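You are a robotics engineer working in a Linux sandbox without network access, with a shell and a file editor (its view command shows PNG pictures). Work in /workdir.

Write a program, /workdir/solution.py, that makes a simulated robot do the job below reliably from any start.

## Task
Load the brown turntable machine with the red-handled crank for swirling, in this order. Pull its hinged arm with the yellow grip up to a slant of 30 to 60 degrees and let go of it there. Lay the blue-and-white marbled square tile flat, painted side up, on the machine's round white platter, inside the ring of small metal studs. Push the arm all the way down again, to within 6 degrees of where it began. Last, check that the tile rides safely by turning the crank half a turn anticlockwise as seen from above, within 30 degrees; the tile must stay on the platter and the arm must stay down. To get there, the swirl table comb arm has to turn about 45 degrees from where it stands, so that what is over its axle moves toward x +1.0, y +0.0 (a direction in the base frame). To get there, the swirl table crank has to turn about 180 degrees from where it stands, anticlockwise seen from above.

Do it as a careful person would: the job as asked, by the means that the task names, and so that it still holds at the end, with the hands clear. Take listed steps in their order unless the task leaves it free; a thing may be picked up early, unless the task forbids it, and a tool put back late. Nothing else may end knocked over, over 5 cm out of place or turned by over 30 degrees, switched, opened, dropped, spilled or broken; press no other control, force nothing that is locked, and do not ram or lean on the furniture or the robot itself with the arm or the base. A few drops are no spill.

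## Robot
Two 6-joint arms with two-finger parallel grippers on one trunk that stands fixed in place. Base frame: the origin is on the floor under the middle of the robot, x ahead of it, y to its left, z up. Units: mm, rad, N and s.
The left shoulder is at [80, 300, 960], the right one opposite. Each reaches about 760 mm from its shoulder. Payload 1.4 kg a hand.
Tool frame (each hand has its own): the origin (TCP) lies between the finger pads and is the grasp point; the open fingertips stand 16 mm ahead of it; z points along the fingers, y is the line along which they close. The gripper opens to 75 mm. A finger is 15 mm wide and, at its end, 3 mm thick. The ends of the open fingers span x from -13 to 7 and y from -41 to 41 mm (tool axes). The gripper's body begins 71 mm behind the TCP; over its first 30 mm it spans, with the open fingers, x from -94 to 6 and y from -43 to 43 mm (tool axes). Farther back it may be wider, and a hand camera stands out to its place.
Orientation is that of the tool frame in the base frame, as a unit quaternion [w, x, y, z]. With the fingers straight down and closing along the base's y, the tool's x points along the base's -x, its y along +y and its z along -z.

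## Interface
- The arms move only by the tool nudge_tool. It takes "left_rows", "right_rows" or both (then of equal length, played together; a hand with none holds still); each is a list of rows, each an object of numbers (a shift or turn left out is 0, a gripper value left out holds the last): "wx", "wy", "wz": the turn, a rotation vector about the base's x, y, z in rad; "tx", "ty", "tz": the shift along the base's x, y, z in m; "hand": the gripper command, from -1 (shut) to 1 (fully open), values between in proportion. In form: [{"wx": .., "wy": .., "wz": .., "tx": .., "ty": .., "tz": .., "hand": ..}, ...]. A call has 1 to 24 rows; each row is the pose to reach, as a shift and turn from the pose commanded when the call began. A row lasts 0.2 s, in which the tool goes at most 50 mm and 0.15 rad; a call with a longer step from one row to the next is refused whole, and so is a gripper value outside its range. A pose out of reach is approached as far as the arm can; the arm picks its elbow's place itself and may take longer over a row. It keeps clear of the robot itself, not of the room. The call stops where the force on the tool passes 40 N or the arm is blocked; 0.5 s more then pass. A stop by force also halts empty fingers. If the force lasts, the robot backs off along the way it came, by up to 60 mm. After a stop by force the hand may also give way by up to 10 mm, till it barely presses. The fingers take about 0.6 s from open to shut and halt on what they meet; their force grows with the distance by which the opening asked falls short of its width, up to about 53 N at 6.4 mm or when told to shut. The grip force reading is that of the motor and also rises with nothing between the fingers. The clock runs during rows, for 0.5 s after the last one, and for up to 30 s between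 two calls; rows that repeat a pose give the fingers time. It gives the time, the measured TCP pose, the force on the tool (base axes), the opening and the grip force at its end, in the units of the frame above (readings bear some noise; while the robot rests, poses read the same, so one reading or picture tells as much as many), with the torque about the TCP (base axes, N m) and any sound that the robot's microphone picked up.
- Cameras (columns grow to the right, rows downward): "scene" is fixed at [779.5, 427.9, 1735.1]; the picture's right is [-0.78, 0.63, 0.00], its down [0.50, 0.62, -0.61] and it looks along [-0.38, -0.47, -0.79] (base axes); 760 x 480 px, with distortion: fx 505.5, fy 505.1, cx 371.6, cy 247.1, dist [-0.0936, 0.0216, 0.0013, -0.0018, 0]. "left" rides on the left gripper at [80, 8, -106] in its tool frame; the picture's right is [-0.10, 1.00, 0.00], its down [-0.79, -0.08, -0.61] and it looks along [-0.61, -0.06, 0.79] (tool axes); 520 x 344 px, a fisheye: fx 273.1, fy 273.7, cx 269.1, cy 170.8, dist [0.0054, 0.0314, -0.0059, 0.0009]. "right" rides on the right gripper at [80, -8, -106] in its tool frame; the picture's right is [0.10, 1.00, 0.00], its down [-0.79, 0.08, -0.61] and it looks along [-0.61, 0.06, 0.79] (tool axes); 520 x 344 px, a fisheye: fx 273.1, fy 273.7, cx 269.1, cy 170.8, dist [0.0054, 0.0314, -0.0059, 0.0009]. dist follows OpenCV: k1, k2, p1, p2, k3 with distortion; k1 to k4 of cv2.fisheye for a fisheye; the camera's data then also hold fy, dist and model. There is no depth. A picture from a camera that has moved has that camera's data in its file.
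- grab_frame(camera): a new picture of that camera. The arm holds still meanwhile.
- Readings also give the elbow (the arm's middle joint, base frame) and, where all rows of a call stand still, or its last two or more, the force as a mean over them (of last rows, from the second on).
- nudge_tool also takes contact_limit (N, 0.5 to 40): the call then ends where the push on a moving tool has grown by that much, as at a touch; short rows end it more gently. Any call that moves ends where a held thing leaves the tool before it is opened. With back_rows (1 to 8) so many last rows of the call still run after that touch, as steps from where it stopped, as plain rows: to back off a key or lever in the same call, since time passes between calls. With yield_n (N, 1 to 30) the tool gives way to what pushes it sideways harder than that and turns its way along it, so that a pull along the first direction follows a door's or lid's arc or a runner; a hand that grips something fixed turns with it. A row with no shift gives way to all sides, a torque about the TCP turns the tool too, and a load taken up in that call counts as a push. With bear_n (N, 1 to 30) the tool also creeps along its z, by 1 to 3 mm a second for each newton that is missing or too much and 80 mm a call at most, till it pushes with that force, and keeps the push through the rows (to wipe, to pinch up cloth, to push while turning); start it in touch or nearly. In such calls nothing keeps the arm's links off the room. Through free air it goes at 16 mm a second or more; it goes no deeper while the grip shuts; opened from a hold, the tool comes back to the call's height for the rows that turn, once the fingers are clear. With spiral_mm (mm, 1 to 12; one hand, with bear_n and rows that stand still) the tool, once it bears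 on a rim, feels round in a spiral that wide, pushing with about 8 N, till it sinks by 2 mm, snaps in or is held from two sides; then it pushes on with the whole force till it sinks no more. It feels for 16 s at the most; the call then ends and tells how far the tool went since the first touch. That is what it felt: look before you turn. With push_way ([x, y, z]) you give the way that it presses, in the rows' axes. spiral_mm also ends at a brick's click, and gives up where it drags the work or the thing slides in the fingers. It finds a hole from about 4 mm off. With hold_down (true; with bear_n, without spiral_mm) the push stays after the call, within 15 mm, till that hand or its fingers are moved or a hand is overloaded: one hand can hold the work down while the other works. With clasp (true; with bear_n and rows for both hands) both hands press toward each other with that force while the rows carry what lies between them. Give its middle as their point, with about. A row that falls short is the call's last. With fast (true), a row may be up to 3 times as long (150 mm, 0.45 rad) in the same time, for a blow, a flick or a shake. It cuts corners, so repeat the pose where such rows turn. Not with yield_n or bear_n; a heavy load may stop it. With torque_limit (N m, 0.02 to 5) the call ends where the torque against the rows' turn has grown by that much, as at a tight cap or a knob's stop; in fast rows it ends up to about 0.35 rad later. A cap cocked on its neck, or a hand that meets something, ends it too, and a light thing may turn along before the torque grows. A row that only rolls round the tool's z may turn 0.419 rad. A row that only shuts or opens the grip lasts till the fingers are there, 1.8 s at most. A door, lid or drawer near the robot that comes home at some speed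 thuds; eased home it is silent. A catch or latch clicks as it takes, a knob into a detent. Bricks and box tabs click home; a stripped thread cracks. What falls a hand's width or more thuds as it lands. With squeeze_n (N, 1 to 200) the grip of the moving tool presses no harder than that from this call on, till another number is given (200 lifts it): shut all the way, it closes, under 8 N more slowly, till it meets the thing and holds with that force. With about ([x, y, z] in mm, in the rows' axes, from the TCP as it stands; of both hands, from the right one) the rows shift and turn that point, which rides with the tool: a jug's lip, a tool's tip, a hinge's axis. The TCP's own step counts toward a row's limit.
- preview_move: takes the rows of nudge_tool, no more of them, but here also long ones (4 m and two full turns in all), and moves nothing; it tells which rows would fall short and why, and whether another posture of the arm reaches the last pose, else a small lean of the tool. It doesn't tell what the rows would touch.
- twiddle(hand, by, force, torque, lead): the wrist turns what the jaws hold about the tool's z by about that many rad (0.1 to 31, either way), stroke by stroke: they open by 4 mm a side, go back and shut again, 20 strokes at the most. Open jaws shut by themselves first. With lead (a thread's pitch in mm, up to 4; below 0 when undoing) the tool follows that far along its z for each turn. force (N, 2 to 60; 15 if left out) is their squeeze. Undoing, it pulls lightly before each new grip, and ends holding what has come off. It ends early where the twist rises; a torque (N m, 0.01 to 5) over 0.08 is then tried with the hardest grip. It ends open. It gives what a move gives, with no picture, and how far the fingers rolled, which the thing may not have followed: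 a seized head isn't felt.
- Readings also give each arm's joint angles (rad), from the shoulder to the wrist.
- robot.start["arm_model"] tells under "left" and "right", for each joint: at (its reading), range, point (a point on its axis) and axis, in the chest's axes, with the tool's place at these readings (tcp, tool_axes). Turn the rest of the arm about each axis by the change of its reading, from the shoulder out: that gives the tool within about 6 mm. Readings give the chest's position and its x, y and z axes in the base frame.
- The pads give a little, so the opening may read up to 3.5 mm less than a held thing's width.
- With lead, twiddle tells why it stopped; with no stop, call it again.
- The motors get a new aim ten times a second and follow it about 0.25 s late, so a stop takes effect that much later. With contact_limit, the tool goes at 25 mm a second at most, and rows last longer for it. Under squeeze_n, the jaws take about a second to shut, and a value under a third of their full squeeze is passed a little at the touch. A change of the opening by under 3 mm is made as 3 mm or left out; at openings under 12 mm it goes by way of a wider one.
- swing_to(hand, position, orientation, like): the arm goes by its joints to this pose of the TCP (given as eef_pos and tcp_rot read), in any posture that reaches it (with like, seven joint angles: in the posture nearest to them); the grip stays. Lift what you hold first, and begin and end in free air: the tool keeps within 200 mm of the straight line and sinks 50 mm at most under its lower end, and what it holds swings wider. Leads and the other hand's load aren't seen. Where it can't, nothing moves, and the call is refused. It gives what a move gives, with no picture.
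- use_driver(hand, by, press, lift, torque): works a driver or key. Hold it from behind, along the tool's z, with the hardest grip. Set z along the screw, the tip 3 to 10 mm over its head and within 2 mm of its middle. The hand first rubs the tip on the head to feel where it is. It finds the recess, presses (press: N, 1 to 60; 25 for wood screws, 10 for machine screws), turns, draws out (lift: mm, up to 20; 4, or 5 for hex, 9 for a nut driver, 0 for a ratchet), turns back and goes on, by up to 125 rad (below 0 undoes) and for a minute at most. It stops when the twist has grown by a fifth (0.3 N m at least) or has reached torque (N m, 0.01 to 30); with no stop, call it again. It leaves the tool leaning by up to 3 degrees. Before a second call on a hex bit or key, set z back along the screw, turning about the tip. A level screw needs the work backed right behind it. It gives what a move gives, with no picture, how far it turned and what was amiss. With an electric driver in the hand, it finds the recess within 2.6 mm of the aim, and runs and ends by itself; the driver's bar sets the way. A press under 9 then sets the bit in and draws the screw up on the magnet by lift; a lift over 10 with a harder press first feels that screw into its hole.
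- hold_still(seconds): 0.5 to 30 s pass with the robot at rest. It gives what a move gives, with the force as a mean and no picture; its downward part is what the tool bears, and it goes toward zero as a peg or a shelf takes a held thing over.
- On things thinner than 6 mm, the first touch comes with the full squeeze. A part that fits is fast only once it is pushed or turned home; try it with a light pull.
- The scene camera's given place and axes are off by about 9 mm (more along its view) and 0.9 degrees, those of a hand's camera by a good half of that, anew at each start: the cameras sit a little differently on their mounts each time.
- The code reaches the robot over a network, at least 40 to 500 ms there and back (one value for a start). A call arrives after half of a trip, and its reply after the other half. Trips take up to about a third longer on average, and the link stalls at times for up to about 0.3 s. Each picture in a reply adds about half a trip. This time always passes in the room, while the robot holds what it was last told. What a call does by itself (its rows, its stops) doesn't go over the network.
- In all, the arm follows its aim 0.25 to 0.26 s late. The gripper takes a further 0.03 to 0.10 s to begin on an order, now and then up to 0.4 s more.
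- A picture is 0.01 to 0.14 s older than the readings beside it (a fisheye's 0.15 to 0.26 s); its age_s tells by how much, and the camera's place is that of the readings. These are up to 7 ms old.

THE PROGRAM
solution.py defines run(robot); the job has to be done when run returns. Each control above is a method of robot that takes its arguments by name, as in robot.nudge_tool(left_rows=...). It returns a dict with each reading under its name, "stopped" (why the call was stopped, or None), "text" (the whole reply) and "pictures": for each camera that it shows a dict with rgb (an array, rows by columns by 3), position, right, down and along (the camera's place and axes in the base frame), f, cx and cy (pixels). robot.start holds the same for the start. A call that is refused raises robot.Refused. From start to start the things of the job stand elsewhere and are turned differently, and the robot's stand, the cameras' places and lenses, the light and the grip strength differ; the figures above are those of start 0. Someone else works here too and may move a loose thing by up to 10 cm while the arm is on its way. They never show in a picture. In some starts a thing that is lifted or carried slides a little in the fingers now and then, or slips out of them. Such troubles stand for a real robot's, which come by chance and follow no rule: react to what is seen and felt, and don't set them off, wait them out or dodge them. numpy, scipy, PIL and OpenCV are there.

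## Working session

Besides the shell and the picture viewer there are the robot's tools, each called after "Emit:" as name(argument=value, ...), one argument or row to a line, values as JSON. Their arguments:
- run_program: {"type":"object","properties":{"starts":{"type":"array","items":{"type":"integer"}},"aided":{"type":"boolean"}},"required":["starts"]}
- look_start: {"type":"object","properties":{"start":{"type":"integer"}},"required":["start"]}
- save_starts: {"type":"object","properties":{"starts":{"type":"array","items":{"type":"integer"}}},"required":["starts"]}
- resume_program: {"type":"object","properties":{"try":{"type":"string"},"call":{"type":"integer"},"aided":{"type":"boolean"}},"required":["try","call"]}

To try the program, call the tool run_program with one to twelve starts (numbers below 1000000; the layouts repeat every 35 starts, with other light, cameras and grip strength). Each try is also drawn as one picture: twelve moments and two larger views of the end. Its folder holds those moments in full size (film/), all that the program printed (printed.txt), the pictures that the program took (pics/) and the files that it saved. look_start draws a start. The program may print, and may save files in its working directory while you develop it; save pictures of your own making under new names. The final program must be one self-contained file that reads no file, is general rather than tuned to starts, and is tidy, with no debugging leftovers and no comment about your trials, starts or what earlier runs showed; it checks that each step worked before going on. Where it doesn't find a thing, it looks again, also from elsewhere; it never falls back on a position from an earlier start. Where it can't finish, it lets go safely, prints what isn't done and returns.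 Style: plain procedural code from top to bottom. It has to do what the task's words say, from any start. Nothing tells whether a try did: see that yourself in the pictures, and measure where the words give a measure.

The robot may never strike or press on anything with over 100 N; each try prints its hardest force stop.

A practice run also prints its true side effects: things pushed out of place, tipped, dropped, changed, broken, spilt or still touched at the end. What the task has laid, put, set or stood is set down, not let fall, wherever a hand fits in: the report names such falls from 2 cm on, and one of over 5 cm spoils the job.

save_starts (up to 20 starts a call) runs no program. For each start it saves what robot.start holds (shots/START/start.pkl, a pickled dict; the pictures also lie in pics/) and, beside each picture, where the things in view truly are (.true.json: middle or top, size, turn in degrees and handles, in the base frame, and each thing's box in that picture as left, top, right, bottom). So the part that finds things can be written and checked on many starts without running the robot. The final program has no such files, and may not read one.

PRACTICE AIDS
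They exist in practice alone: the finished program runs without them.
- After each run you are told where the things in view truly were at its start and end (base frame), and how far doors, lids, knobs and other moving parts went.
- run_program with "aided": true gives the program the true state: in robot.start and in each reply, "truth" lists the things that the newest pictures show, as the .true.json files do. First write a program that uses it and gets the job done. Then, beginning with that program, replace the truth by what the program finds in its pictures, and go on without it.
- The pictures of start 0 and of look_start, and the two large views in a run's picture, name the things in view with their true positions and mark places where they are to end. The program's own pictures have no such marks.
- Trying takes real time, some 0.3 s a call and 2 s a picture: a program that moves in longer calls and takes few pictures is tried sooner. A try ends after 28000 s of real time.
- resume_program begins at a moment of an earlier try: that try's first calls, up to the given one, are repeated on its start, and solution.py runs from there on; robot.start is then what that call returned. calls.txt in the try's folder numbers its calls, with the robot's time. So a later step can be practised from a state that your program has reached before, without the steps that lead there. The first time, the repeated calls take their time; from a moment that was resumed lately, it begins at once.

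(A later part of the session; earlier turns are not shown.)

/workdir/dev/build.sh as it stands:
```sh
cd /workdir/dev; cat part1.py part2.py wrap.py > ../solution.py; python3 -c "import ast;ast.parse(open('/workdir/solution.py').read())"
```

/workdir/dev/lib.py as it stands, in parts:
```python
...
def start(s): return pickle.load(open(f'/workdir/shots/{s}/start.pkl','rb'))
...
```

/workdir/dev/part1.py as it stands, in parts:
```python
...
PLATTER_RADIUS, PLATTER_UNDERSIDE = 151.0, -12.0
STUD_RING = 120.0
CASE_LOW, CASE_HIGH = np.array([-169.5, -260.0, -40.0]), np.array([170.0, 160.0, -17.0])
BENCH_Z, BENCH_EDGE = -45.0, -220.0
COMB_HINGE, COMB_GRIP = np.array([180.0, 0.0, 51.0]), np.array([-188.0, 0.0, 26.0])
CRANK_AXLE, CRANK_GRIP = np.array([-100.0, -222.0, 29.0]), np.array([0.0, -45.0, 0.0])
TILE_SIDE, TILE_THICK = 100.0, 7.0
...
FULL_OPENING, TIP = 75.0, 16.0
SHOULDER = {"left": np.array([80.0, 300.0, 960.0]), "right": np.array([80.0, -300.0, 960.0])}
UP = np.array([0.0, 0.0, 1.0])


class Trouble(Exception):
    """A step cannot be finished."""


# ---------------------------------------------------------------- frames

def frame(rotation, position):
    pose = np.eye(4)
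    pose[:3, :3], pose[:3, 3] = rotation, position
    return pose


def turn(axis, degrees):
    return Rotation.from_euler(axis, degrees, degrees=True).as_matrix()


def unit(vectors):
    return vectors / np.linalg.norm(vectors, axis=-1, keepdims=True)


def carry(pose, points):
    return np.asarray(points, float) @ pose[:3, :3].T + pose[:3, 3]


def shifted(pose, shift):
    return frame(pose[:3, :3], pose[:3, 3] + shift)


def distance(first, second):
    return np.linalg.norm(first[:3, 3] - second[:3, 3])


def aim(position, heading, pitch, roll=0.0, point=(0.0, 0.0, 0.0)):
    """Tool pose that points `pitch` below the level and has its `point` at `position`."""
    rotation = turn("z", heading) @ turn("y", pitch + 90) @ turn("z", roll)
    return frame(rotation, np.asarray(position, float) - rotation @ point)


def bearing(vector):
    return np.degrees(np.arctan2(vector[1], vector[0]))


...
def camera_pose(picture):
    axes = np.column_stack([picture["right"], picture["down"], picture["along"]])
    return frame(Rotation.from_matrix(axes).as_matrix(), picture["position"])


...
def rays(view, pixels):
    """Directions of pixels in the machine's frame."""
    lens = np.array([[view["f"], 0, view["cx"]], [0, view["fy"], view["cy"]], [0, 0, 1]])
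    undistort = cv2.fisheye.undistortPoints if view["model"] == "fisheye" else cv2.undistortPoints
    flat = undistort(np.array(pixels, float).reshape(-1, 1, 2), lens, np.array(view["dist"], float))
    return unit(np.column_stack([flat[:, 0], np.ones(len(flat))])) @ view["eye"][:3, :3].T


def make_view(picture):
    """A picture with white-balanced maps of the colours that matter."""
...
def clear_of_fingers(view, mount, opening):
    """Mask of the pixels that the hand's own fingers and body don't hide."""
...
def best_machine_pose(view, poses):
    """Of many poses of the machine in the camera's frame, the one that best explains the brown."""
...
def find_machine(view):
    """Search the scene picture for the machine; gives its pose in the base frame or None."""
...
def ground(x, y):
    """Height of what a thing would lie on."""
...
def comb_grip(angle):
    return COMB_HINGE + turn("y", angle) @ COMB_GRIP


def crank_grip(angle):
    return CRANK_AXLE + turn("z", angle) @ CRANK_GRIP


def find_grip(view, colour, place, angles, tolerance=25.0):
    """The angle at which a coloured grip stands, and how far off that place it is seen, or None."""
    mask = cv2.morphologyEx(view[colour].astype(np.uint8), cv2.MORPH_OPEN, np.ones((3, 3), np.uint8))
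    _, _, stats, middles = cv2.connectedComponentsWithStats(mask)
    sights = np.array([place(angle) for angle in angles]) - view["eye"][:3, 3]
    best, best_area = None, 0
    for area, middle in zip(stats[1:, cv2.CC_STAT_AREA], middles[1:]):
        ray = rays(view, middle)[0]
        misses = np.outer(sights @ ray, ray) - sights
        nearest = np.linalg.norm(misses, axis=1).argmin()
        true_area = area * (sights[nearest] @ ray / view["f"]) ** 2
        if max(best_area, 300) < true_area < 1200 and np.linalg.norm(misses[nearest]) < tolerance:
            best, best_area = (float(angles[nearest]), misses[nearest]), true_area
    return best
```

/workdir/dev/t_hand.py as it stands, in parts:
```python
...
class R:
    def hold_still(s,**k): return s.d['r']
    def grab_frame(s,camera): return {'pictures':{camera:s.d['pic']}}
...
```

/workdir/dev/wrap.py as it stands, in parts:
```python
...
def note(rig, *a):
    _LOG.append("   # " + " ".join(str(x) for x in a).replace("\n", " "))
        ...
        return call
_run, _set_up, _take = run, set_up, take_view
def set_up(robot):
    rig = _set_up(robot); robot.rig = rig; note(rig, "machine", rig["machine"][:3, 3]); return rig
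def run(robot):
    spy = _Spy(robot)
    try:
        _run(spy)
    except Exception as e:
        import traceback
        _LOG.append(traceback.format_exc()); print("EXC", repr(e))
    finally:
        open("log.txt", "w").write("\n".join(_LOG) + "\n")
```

```bash
cd /workdir/dev && cp part2.py part2_v2.py && cat > part2.py <<'E'


# ---------------------------------------------------------------- moving

def reading(rig, hand):
    w, x, y, z = rig["now"][hand + "_tcp_rot"]
    return frame(Rotation.from_quat([x, y, z, w]).as_matrix(), rig["now"][hand + "_eef_pos"])


def gap(rig, hand):
    return rig["now"][hand + "_finger_gap"]


def corrected(rig, hand, read):
    """A pose reading as the tool's true pose in the machine's frame."""
    pose, error = np.linalg.inv(rig["machine"]) @ read, rig[hand]["error"]
    return frame(error[:3, :3] @ pose[:3, :3], pose[:3, 3] + error[:3, 3])


def as_read(rig, hand, pose):
    """The inverse of `corrected`."""
    error = rig[hand]["error"]
    return rig["machine"] @ frame(error[:3, :3].T @ pose[:3, :3], pose[:3, 3] - error[:3, 3])


def where(rig, hand):
    return corrected(rig, hand, reading(rig, hand))


def heading_to(rig, hand, position):
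    return bearing(position - carry(np.linalg.inv(rig["machine"]), SHOULDER[hand]))


def between(first, last, share):
    spin = Rotation.from_matrix(last[:3, :3] @ first[:3, :3].T).as_rotvec()
    return frame(Rotation.from_rotvec(spin * share).as_matrix() @ first[:3, :3],
                 first[:3, 3] + (last[:3, 3] - first[:3, 3]) * share)


def subdivided(first, poses, step):
    path = [first]
    for last in poses:
        first = path[-1]
        angle = Rotation.from_matrix(last[:3, :3] @ first[:3, :3].T).magnitude()
        count = int(np.ceil(max(distance(first, last) / step, angle / 0.11, 1)))
        path += [between(first, last, (i + 1) / count) for i in range(count)]
    return path[1:]


def as_rows(rig, hand, path):
    """Poses in the machine's frame as shifts and turns from the hand's last command."""
    command, rows = rig[hand]["command"], []
    for pose in path:
        read = as_read(rig, hand, pose)
        spin = Rotation.from_matrix(read[:3, :3] @ command[:3, :3].T).as_rotvec()
        values = np.concatenate([(read[:3, 3] - command[:3, 3]) / 1000, spin])
        rows.append(dict(zip(("tx", "ty", "tz", "wx", "wy", "wz"), values.tolist())))
    return rows


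def in_reach(rig, hand, poses):
    reply = rig["robot"].preview_move(**{hand + "_rows": as_rows(rig, hand, poses)})
    return "every row is in reach" in reply["text"]


def nudge(rig, hand, rows, **options):
    reply = rig["now"] = rig["robot"].nudge_tool(**{hand + "_rows": rows}, **options)
    if reply["stopped"] or "out of reach" in reply["text"]:
        rig[hand]["command"] = reading(rig, hand)
    return reply["stopped"]


def move(rig, hand, poses, step=32.0, within=np.inf, lead=12.0):
    """Go through poses in straight lines; gives the reason if the robot stopped on the way.

    The soft arm trails its command. To come `within` so many mm of the last pose, the command
    is put beyond it, but by `lead` mm at most, so that the arm never winds up like a spring.
    """
    own, goal, beyond, pushes = rig[hand], poses[-1], np.zeros(3), 3
    while poses:
        path = subdivided(corrected(rig, hand, own["command"]), poses, step)
        rows, poses = as_rows(rig, hand, path[:24]), path[24:]
        own["command"] = as_read(rig, hand, path[len(rows) - 1])
        stopped = nudge(rig, hand, rows)
        if stopped:
            return stopped
        if not poses and pushes and distance(where(rig, hand), goal) > within:
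            beyond += goal[:3, 3] - where(rig, hand)[:3, 3]
            beyond *= min(1, lead / np.linalg.norm(beyond))
            poses, pushes = [shifted(goal, beyond)], pushes - 1
    return None


def travel(rig, hand, poses, step=32.0, within=np.inf, lead=12.0):
    """Move through free air; part of what the hand then lies off its command is taken as sag."""
    stopped = move(rig, hand, poses, step, within, lead)
    if stopped:
        raise Trouble(f"the {hand} hand was stopped on its way ({stopped})")
    if distance(where(rig, hand), poses[-1]) > 40:
        raise Trouble(f"the {hand} hand cannot reach where it has to go")
    rig[hand]["command"] = between(rig[hand]["command"], reading(rig, hand), 0.3)


def set_fingers(rig, hand, opening, squeeze=200):
    """Open or shut the fingers; gives the opening that they came to."""
    nudge(rig, hand, [{"hand": 2 * opening / FULL_OPENING - 1}] * 2, squeeze_n=squeeze)
    return gap(rig, hand)


def let_go(rig, hand):
    """Stop pushing, open the fingers and draw them back along themselves."""
    move(rig, hand, [where(rig, hand)])
    set_fingers(rig, hand, FULL_OPENING)
    pose = where(rig, hand)
    move(rig, hand, [shifted(pose, -70 * pose[:3, 2])], step=20)


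# ---------------------------------------------------------------- looking

def take_view(rig, hand):
    """A picture from a hand at rest; those with open fingers also calibrate the camera's mount."""
    rig["now"] = rig["robot"].hold_still(seconds=0.5)
    picture = rig["robot"].grab_frame(camera=hand)["pictures"][hand]
    view, own = make_view(picture), rig[hand]
    if gap(rig, hand) > FULL_OPENING - 2 and len(own["shots"]) < 6:
        own["shots"].append(picture["rgb"].max(2))
        light = np.minimum(np.max(own["shots"], axis=0) / 130, 1)
        tool, _, share = fit_outline(view, light, finger_outline, np.linalg.inv(own["given mount"]),
                                     own["given mount"][:3, 3], [0.005] * 3 + [4] * 3, (20, 14, 8, 5, 3, 3))
        if share > 0.5:
            own["mount"] = np.linalg.inv(tool)
    view["read"] = camera_pose(picture) @ np.linalg.inv(own["given mount"])
    view["eye"] = corrected(rig, hand, view["read"]) @ own["mount"]
    view["clear"] = clear_of_fingers(view, own["mount"], gap(rig, hand))
    return view


def look(rig, hand):
    """Take a view and, where it shows enough of the machine, correct the hand's pose by it."""
    view, own = take_view(rig, hand), rig[hand]
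    expected, tool = np.linalg.inv(view["eye"]), corrected(rig, hand, view["read"])[:3, 3]
    steps = np.arange(-14, 15, 2)
    turns = turn("xyz", [(a, b, c) for a in steps for b in steps for c in steps[4:-4]])
    searched = best_machine_pose(view, np.array([frame(t, np.zeros(3)) for t in turns]) @ expected)
    fits = [(expected, [0.015] * 3 + [4] * 3, (14, 10, 6, 4, 3), 35),
            (searched, [0.08] * 3 + [30] * 3, (24, 18, 14, 10, 6, 4, 3), 75)]
    best = 0
    for guess, spread, reaches, enough in fits if own["located"] else fits[1:]:
        pose, agree, share = fit_outline(view, view["brown"], machine_outline, guess, tool, spread, reaches)
        if agree >= max(enough, best + 5) and share > 0.4:
            view["eye"], best = np.linalg.inv(pose), agree
    view["fitted"] = best > 0
    if view["fitted"]:
        true = view["eye"] @ np.linalg.inv(own["mount"])
        read = np.linalg.inv(rig["machine"]) @ view["read"]
        own["error"] = frame(true[:3, :3] @ read[:3, :3].T, true[:3, 3] - read[:3, 3])
        own["located"] = True
    return view


def survey(rig, hand, find):
    """Look from one lookout after another, then with the scene camera, till `find` has a result."""
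    for x, y, z, heading, pitch in LOOKOUTS:
        if hand == "right":
            y, heading = -y - 25, -heading
        travel(rig, hand, [aim((x, y, z), heading, pitch)])
        view = look(rig, hand)
        result = find(view) if view["fitted"] else None
        if result is not None:
            return result
    view = make_view(rig["robot"].grab_frame(camera="scene")["pictures"]["scene"])
    return find(view) if rig[hand]["located"] and find_machine(view) is not None else None


def close_in(rig, hand, colour, place, angle):
    """Correct the hand's position by where it sees the grip that it is about to take."""
    seen = find_grip(take_view(rig, hand), colour, place, [angle])
    if seen is not None:
        rig[hand]["error"][:3, 3] -= seen[1]


def locate_machine(rig):
    """Find the machine with the scene camera, else with a raised hand's camera."""
    machine = find_machine(make_view(rig["robot"].start["pictures"]["scene"]))
    for camera in ("scene", "left", "scene", "right", "scene"):
        if machine is not None:
            break
        if camera != "scene":
            x, y, _ = where(rig, camera)[:3, 3]
            above = (x, y, SHOULDER[camera][2] + 130)
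            travel(rig, camera, [aim(above, 0, 70), aim(above, -np.sign(y) * 30, 60)], step=20)
        machine = find_machine(make_view(rig["robot"].grab_frame(camera=camera)["pictures"][camera]))
    if machine is None:
        raise Trouble("the swirl table is not in sight")
    rig["machine"] = machine


def raise_hand(rig, hand):
    """Bring a hand from where it starts, in front of the bench, up to where it can go over it."""
    x, y, z = where(rig, hand)[:3, 3]
    x = min(x - 10, BENCH_EDGE - 50)
    travel(rig, hand, [aim((x, y, np.clip(z, 90, 115)), 0, 82)])
    take_view(rig, hand)
    travel(rig, hand, [aim((x, np.clip(y, -200, 170), 125), 0, 70)])
    take_view(rig, hand)


# ---------------------------------------------------------------- the comb arm

def comb_angle(rig):
    seen = survey(rig, "left", lambda view: find_grip(view, "yellow", comb_grip, np.arange(-4, 96, 0.5)))
    if seen is None:
        raise Trouble("the comb arm's yellow grip is not in sight")
    return seen[0]


def swing_comb(rig, start, goal):
    """Take the yellow grip lightly, so that it pivots between the pads, swing the arm and let go."""
    heading = 0.4 * heading_to(rig, "left", comb_grip(0))

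    def hold(angle, back=0.0):
        axis = turn("y", angle) @ UP
        ahead = aim(np.zeros(3), heading, np.interp(angle, [0, 45], [27, 7]))[:3, 2]
        closing = unit(np.cross(axis, ahead))
        return frame(np.column_stack([np.cross(closing, ahead), closing, ahead]),
                     comb_grip(angle) + 3 * axis - back * ahead)

    travel(rig, "left", [hold(start, 55)])
    close_in(rig, "left", "yellow", comb_grip, start)
    stopped = move(rig, "left", [hold(start)], step=15, within=3.5)
    if not stopped and 12 < set_fingers(rig, "left", 0, squeeze=15) < 32:
        move(rig, "left", [hold(angle) for angle in np.linspace(start, goal, 21)[1:]], within=6, lead=22)
    let_go(rig, "left")


def set_comb(rig, goal, lowest, highest):
    """Swing the arm toward `goal` till it is seen to stand between the two angles."""
    angle = comb_angle(rig)
    for _ in range(4):
        if lowest <= angle <= highest:
            return
        swing_comb(rig, angle, goal)
        angle = comb_angle(rig)
    if not lowest <= angle <= highest:
        raise Trouble(f"the comb arm stays at {angle:.0f} degrees")


# ---------------------------------------------------------------- the tile

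def off_middle(tile):
    return np.hypot(*tile[:2, 3])


def on_platter(tile):
    return off_middle(tile) < PLATTER_RADIUS + 14


def inside_studs(tile):
    corners = carry(tile, [(x * TILE_SIDE / 2, y * TILE_SIDE / 2, 0) for x in (-1, 1) for y in (-1, 1)])
    return np.hypot(corners[:, 0], corners[:, 1]).max() < STUD_RING - 8


def overhang(tile):
    return BENCH_EDGE - carry(tile, (-TILE_SIDE / 2, 0, 0))[0]


def holds_tile(rig):
    return 2.5 < gap(rig, "left") < 11 and rig["now"]["left_grasp_force"] > 15


def search_tile(rig, platter_first):
    """Look for the tile from over the platter and from over the bench, then from farther off."""
    found = None
    for platter in (platter_first, not platter_first):
        travel(rig, "left", [aim(*PLATTER_VIEW) if platter else aim(*BENCH_VIEW)])
        view = look(rig, "left")
        tile = find_tile(view) if view["fitted"] else None
        if tile is not None and on_platter(tile) == platter:
            return tile
        found = tile if found is None else found
    found = survey(rig, "left", find_tile) if found is None else found
    if found is None:
        raise Trouble("the tile is not in sight")
    return found


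def push_tile(rig, tile, axis, goal):
    """With the fingertips at its edge, slide the tile along x or y till its middle is at `goal`."""
    length = abs(goal - tile[axis, 3])
    way, slant = np.sign(goal - tile[axis, 3]) * np.eye(3)[axis], abs(tile[:2, 0])
    edge = carry(tile, -TILE_SIDE / 2 * way - TILE_THICK / 2 * UP)
    spots = tile[:3, 3] + np.outer(np.linspace(-TILE_SIDE / 2 * slant.sum() - 23,
                                               length - TILE_SIDE / 2 / slant.max() - 5.5, 6), way)
    spots[:, 1] = np.minimum(spots[:, 1], GAP_MIDDLE - 2)
    spots[:, 2] = [max(ground(*(spot + reach * way)[:2]) + 4 for reach in (-12, 0, 12)) for spot in spots]
    spots[:, 2] = np.maximum(spots[:, 2], edge[2] - 4)

    def tips(spot, pitch):
        return aim(spot - (7.5, 0, 0), 0, pitch, point=(6, 0, TIP))

    farthest = spots[spots[:, 0].argmax()]
    pitches = [pitch for pitch in (76, 68, 60, 52)
               if in_reach(rig, "left", [tips(farthest + (20, 0, z), pitch) for z in (50, 0)])]
    pitch = max(pitches, default=50)
    set_fingers(rig, "left", 28 if axis == 0 else 0)
    move(rig, "left", [tips(spots[0] + 55 * UP, pitch), tips(spots[0] + 14 * UP, pitch)], step=20, within=4)
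    if distance(where(rig, "left"), tips(spots[0] + 14 * UP, pitch)) < 12:
        move(rig, "left", [tips(spots[0], pitch)], step=4, within=2, lead=6)
        move(rig, "left", [tips(spot, pitch) for spot in spots[1:]], step=6, within=3)
    pose = shifted(where(rig, "left"), 2 * UP - 12 * way)
    travel(rig, "left", [pose, shifted(pose, 65 * UP)], step=10)
    set_fingers(rig, "left", FULL_OPENING)


def under_edge(edge, heading, depth):
    """Tool pose with the open lower finger's pad at a tile's edge, its tip `depth` mm beyond it."""
    return aim(edge, heading, HOLD_PITCH, 90, point=(-7, -FULL_OPENING / 2, TIP - depth))


def lift_tile(rig, tile):
    """Hook the lower finger under the overhanging edge, tip the tile up and shut the fingers."""
    y = tile[1, 3]
    travel(rig, "left", [aim((BENCH_EDGE + 5, y - 30, 90), 0, 55), aim((BENCH_EDGE - 10, y - 20, 80), 0, 45, 90),
                         aim((BENCH_EDGE - 30, y, 30), 0, 45, 90)])
    tile = find_tile(look(rig, "left"))
    if tile is None or overhang(tile) < 19:
        return False
    depth = np.clip((overhang(tile) - 5) / np.cos(np.radians(HOLD_PITCH)), 20, 34)
    heading = bearing(tile[:3, 0])
    ahead = turn("z", heading)[:, 0]
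    near, far = carry(tile, [(-TILE_SIDE / 2, 0, -TILE_THICK / 2), (TILE_SIDE / 2, 0, -TILE_THICK / 2)])
    below = under_edge(near - 9 * UP, heading, depth)
    travel(rig, "left", [shifted(below, 40 * UP - 38 * ahead), shifted(below, -38 * ahead)], step=20)
    arc = [far + TILE_SIDE * (np.sin(a) * UP - np.cos(a) * ahead) for a in np.radians(np.linspace(0, 29, 10))]
    if not move(rig, "left", [below], step=8, within=2.5, lead=6):
        move(rig, "left", [under_edge(edge, heading, depth) for edge in arc if edge[2] > near[2] - 6], step=6)
        set_fingers(rig, "left", 0)
    return holds_tile(rig)


def carry_tile(rig):
    """Carry the tile, low over the studs, to the platter's middle; tells whether it got there."""
    heading = 0.5 * heading_to(rig, "left", np.zeros(3))
    held = where(rig, "left")
    x, y, z = carry(held, HELD_EDGE)
    end = aim(turn("z", heading) @ (43, 0, CARRY_HEIGHT), heading, HOLD_PITCH, 90, HELD_EDGE)
    move(rig, "left", [shifted(held, (CARRY_HEIGHT - z) * UP)], step=15, within=5)
    if holds_tile(rig):
        beside = aim((x + 10, min(y, 110), CARRY_HEIGHT), heading, HOLD_PITCH, 90, HELD_EDGE)
        move(rig, "left", [beside, end], step=20, within=5)
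    return holds_tile(rig) and distance(where(rig, "left"), end) < 25


def set_tile_down(rig):
    """Rest the held tile's far edge, lower its near edge on the opened finger and draw that out."""
    held = where(rig, "left")
    edge, heading = carry(held, HELD_EDGE), bearing(held[:3, 2])
    ahead, drop = turn("z", heading)[:, 0], (ground(*edge[:2]) - edge[2]) * UP
    move(rig, "left", [shifted(held, drop)], step=4, within=4, lead=6)
    if not holds_tile(rig):
        return
    set_fingers(rig, "left", FULL_OPENING)
    near = edge + drop - (TILE_SIDE - 2) * ahead + (HOLD_DEPTH * np.sin(np.radians(HOLD_PITCH)) + 4) * UP
    rest = under_edge(near, heading, HOLD_DEPTH)
    move(rig, "left", [rest, shifted(rest, 3 * UP - 35 * ahead)], step=4)


def load_tile(rig):
    """Look at the tile, take the step that its place calls for, and look again till it lies right."""
    tile = search_tile(rig, False)
    for _ in range(12):
        x, y, _ = tile[:3, 3]
        laid = on_platter(tile)
        if off_middle(tile) < 22:
            return
        if laid:
            push_tile(rig, tile, int(abs(y) > abs(x)), 0)
        elif overhang(tile) > 23:
            laid = lift_tile(rig, tile) and carry_tile(rig)
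            if holds_tile(rig):
                set_tile_down(rig)
            pose = where(rig, "left")
            travel(rig, "left", [shifted(pose, (-15, 0, max(95 - pose[2, 3], 10)))], step=15)
            set_fingers(rig, "left", FULL_OPENING)
        elif y < GAP_MIDDLE - 15:
            push_tile(rig, tile, 1, GAP_MIDDLE)
        else:
            push_tile(rig, tile, 0, BENCH_EDGE + 20)
        tile = search_tile(rig, laid)
    if not inside_studs(tile):
        raise Trouble("the tile does not lie inside the ring of studs")


# ---------------------------------------------------------------- the crank

def crank_angle(rig):
    seen = survey(rig, "right", lambda view: find_grip(view, "red", crank_grip, np.arange(-60, 300)))
    if seen is None:
        raise Trouble("the crank's red handle is not in sight")
    return seen[0]


def turn_crank(rig, start, goal):
    """One stroke, in which the hand turns with the handle so that it stays fast between the pads."""
    heading = heading_to(rig, "right", CRANK_AXLE) - (start + goal) / 2

    def hold(angle, back=0.0):
        return aim(crank_grip(angle) + 5 * UP, heading + angle, 50, point=(-7, 0, back))

    travel(rig, "right", [shifted(hold(start, 55), 15 * UP)])
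    close_in(rig, "right", "red", crank_grip, start)
    stopped = move(rig, "right", [hold(start)], step=15, within=3.5)
    if not stopped and 12 < set_fingers(rig, "right", 0, squeeze=30) < 32:
        move(rig, "right", [hold(angle) for angle in np.linspace(start, goal, 13)[1:]], within=6, lead=22)
    let_go(rig, "right")


def half_turn(rig):
    """Turn the crank half a turn anticlockwise, in strokes that the wrist can follow."""
    angle = crank_angle(rig)
    goal = angle + 180
    for _ in range(8):
        if goal - angle < 12:
            break
        turn_crank(rig, angle, angle + (goal - angle) / np.ceil((goal - angle) / 70))
        angle = crank_angle(rig)
    if abs(goal - angle) > 25:
        raise Trouble(f"the crank stays {abs(goal - angle):.0f} degrees from the half turn")


# ---------------------------------------------------------------- the job

def set_up(robot):
    rig = {"robot": robot, "now": robot.start, "machine": np.eye(4)}
    for hand in ("left", "right"):
        picture = robot.start["pictures"][hand]
        mount = np.linalg.inv(reading(rig, hand)) @ camera_pose(picture)
        rig[hand] = {"command": reading(rig, hand), "error": np.eye(4), "located": False,
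                     "given mount": mount, "mount": mount, "shots": [picture["rgb"].max(2)]}
    return rig


def stand_back(rig):
    """Put down whatever is held and take the hands that were at work away from the machine."""
    if holds_tile(rig):
        set_tile_down(rig)
    for hand in ("left", "right"):
        if rig[hand]["located"]:
            let_go(rig, hand)


def run(robot):
    rig = set_up(robot)
    to_do = ["raising the arm", "laying the tile", "lowering the arm", "turning the crank", "the last check"]
    try:
        locate_machine(rig)
        raise_hand(rig, "left")
        set_comb(rig, 45, 36, 55)
        to_do.pop(0)

        load_tile(rig)
        to_do.pop(0)

        set_comb(rig, -2, -4, 2.5)
        to_do.pop(0)

        raise_hand(rig, "right")
        half_turn(rig)
        to_do.pop(0)

        if not inside_studs(search_tile(rig, True)):
            raise Trouble("the tile has not stayed inside the ring of studs")
        if comb_angle(rig) > 5:
            raise Trouble("the comb arm has not stayed down")
        print("Done: the tile is on the platter, the arm is down and the crank has made half a turn.")
    except (Trouble, robot.Refused) as trouble:
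        print(f"Stopped, as {trouble}. Not done: {', '.join(to_do)}.")
        stand_back(rig)
E
python3 - <<'E'
s=open('/workdir/dev/part1.py').read()
s=s.replace('''BENCH_Z, BENCH_EDGE = -45.0, -220.0
''','''BENCH_Z, BENCH_EDGE = -45.0, -220.0
GAP_MIDDLE = 220.0  # y of the free strip of bench between the swirl table and its neighbour
''')
s=s.replace('''UP = np.array([0.0, 0.0, 1.0])
''','''UP = np.array([0.0, 0.0, 1.0])

# Places to look from: position, heading and pitch of the left hand (the right one mirrors them).
LOOKOUTS = [(-150, 120, 130, -20, 60), (-160, 60, 135, -5, 58), (-165, 150, 140, -35, 58)]
BENCH_VIEW, PLATTER_VIEW = ((-175, 205, 70), 0, 78), ((-118, 50, 112), -20, 58)

# The tile is pinched by its faces, at a slant; HELD_EDGE is its far edge in the tool's frame.
HOLD_PITCH, HOLD_DEPTH, CARRY_HEIGHT = 40.0, 21.0, 30.0
HELD_EDGE = np.array([-7, -TILE_THICK / 2, TIP - HOLD_DEPTH + TILE_SIDE])
''')
a=s.index('def find_grip')
s=s[:a]+'''def find_grip(view, colour, place, angles):
    """The angle at which a coloured grip stands, and how far off that place it is seen, or None."""
    mask = cv2.morphologyEx(view[colour].astype(np.uint8), cv2.MORPH_OPEN, np.ones((3, 3), np.uint8))
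    sights = np.array([place(angle) for angle in angles]) - view["eye"][:3, 3]
    best, best_area = None, 250
    for blob in cv2.findContours(mask, cv2.RETR_EXTERNAL, cv2.CHAIN_APPROX_NONE)[0]:
        moments = cv2.moments(cv2.convexHull(blob))
        ray = rays(view, np.array([moments["m10"], moments["m01"]]) / max(moments["m00"], 1))[0]
        misses = np.outer(sights @ ray, ray) - sights
        nearest = np.linalg.norm(misses, axis=1).argmin()
        area = (moments["m00"] + len(blob) / 2) * (sights[nearest] @ ray / view["f"]) ** 2
        if best_area < area < 1300 and np.linalg.norm(misses[nearest]) < (25 if len(angles) == 1 else 12):
            best, best_area = (float(angles[nearest]), misses[nearest]), area
    return best
'''
open('/workdir/dev/part1.py','w').write(s)
s=open('/workdir/dev/wrap.py').read()
a=s.index('_run, _set_up')
s=s[:a]+'''_run, _set_up, _look, _find_tile, _find_grip, _move, _locate = run, set_up, look, find_tile, find_grip, move, locate_machine
def set_up(robot):
    rig = _set_up(robot); robot.rig = rig; return rig
def locate_machine(rig):
    _locate(rig); note(rig, "machine", rig["machine"][:3, 3])
def look(rig, hand):
    global fit_outline
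    f = fit_outline; got = []
    def spy(*a):
        r = f(*a)
        if a[2] is machine_outline: got.append("%d/%.2f" % r[1:])
        return r
    fit_outline = spy
    try: v = _look(rig, hand)
    finally: fit_outline = f
    own = rig[hand]
    note(rig, "look", hand, v["fitted"], *got, "rot", np.degrees(Rotation.from_matrix(own["error"][:3, :3]).as_rotvec()), "pos", own["error"][:3, 3], "mount", own["mount"][:3, 3]); return v
def find_tile(view):
    t = _find_tile(view); note(None, "tile", None if t is None else (t[:3, 3], Rotation.from_matrix(t[:3, :3]).as_euler("xyz", degrees=True))); return t
def find_grip(view, colour, place, angles):
    g = _find_grip(view, colour, place, angles); note(None, "close_in" if len(angles) == 1 else colour, g); return g
def move(rig, hand, poses, *a, **k):
    import inspect
    who = inspect.stack(0)[1].function
    r = _hook(rig, who, poses)
    if r: return r
    r = _move(rig, hand, poses, *a, **k)
    if rig["robot"].start.get("truth") and who in ("lift_tile", "carry_tile", "set_tile_down"): rig["robot"].grab_frame(camera="left")
    return r
def _hook(rig, who, poses): pass
'''+s[s.index('def run(robot):\n    spy'):]
open('/workdir/dev/wrap.py','w').write(s)
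E
sh build.sh; python3 -m pyflakes part1.py 2>/dev/null | head
```

```text
(no output)
```

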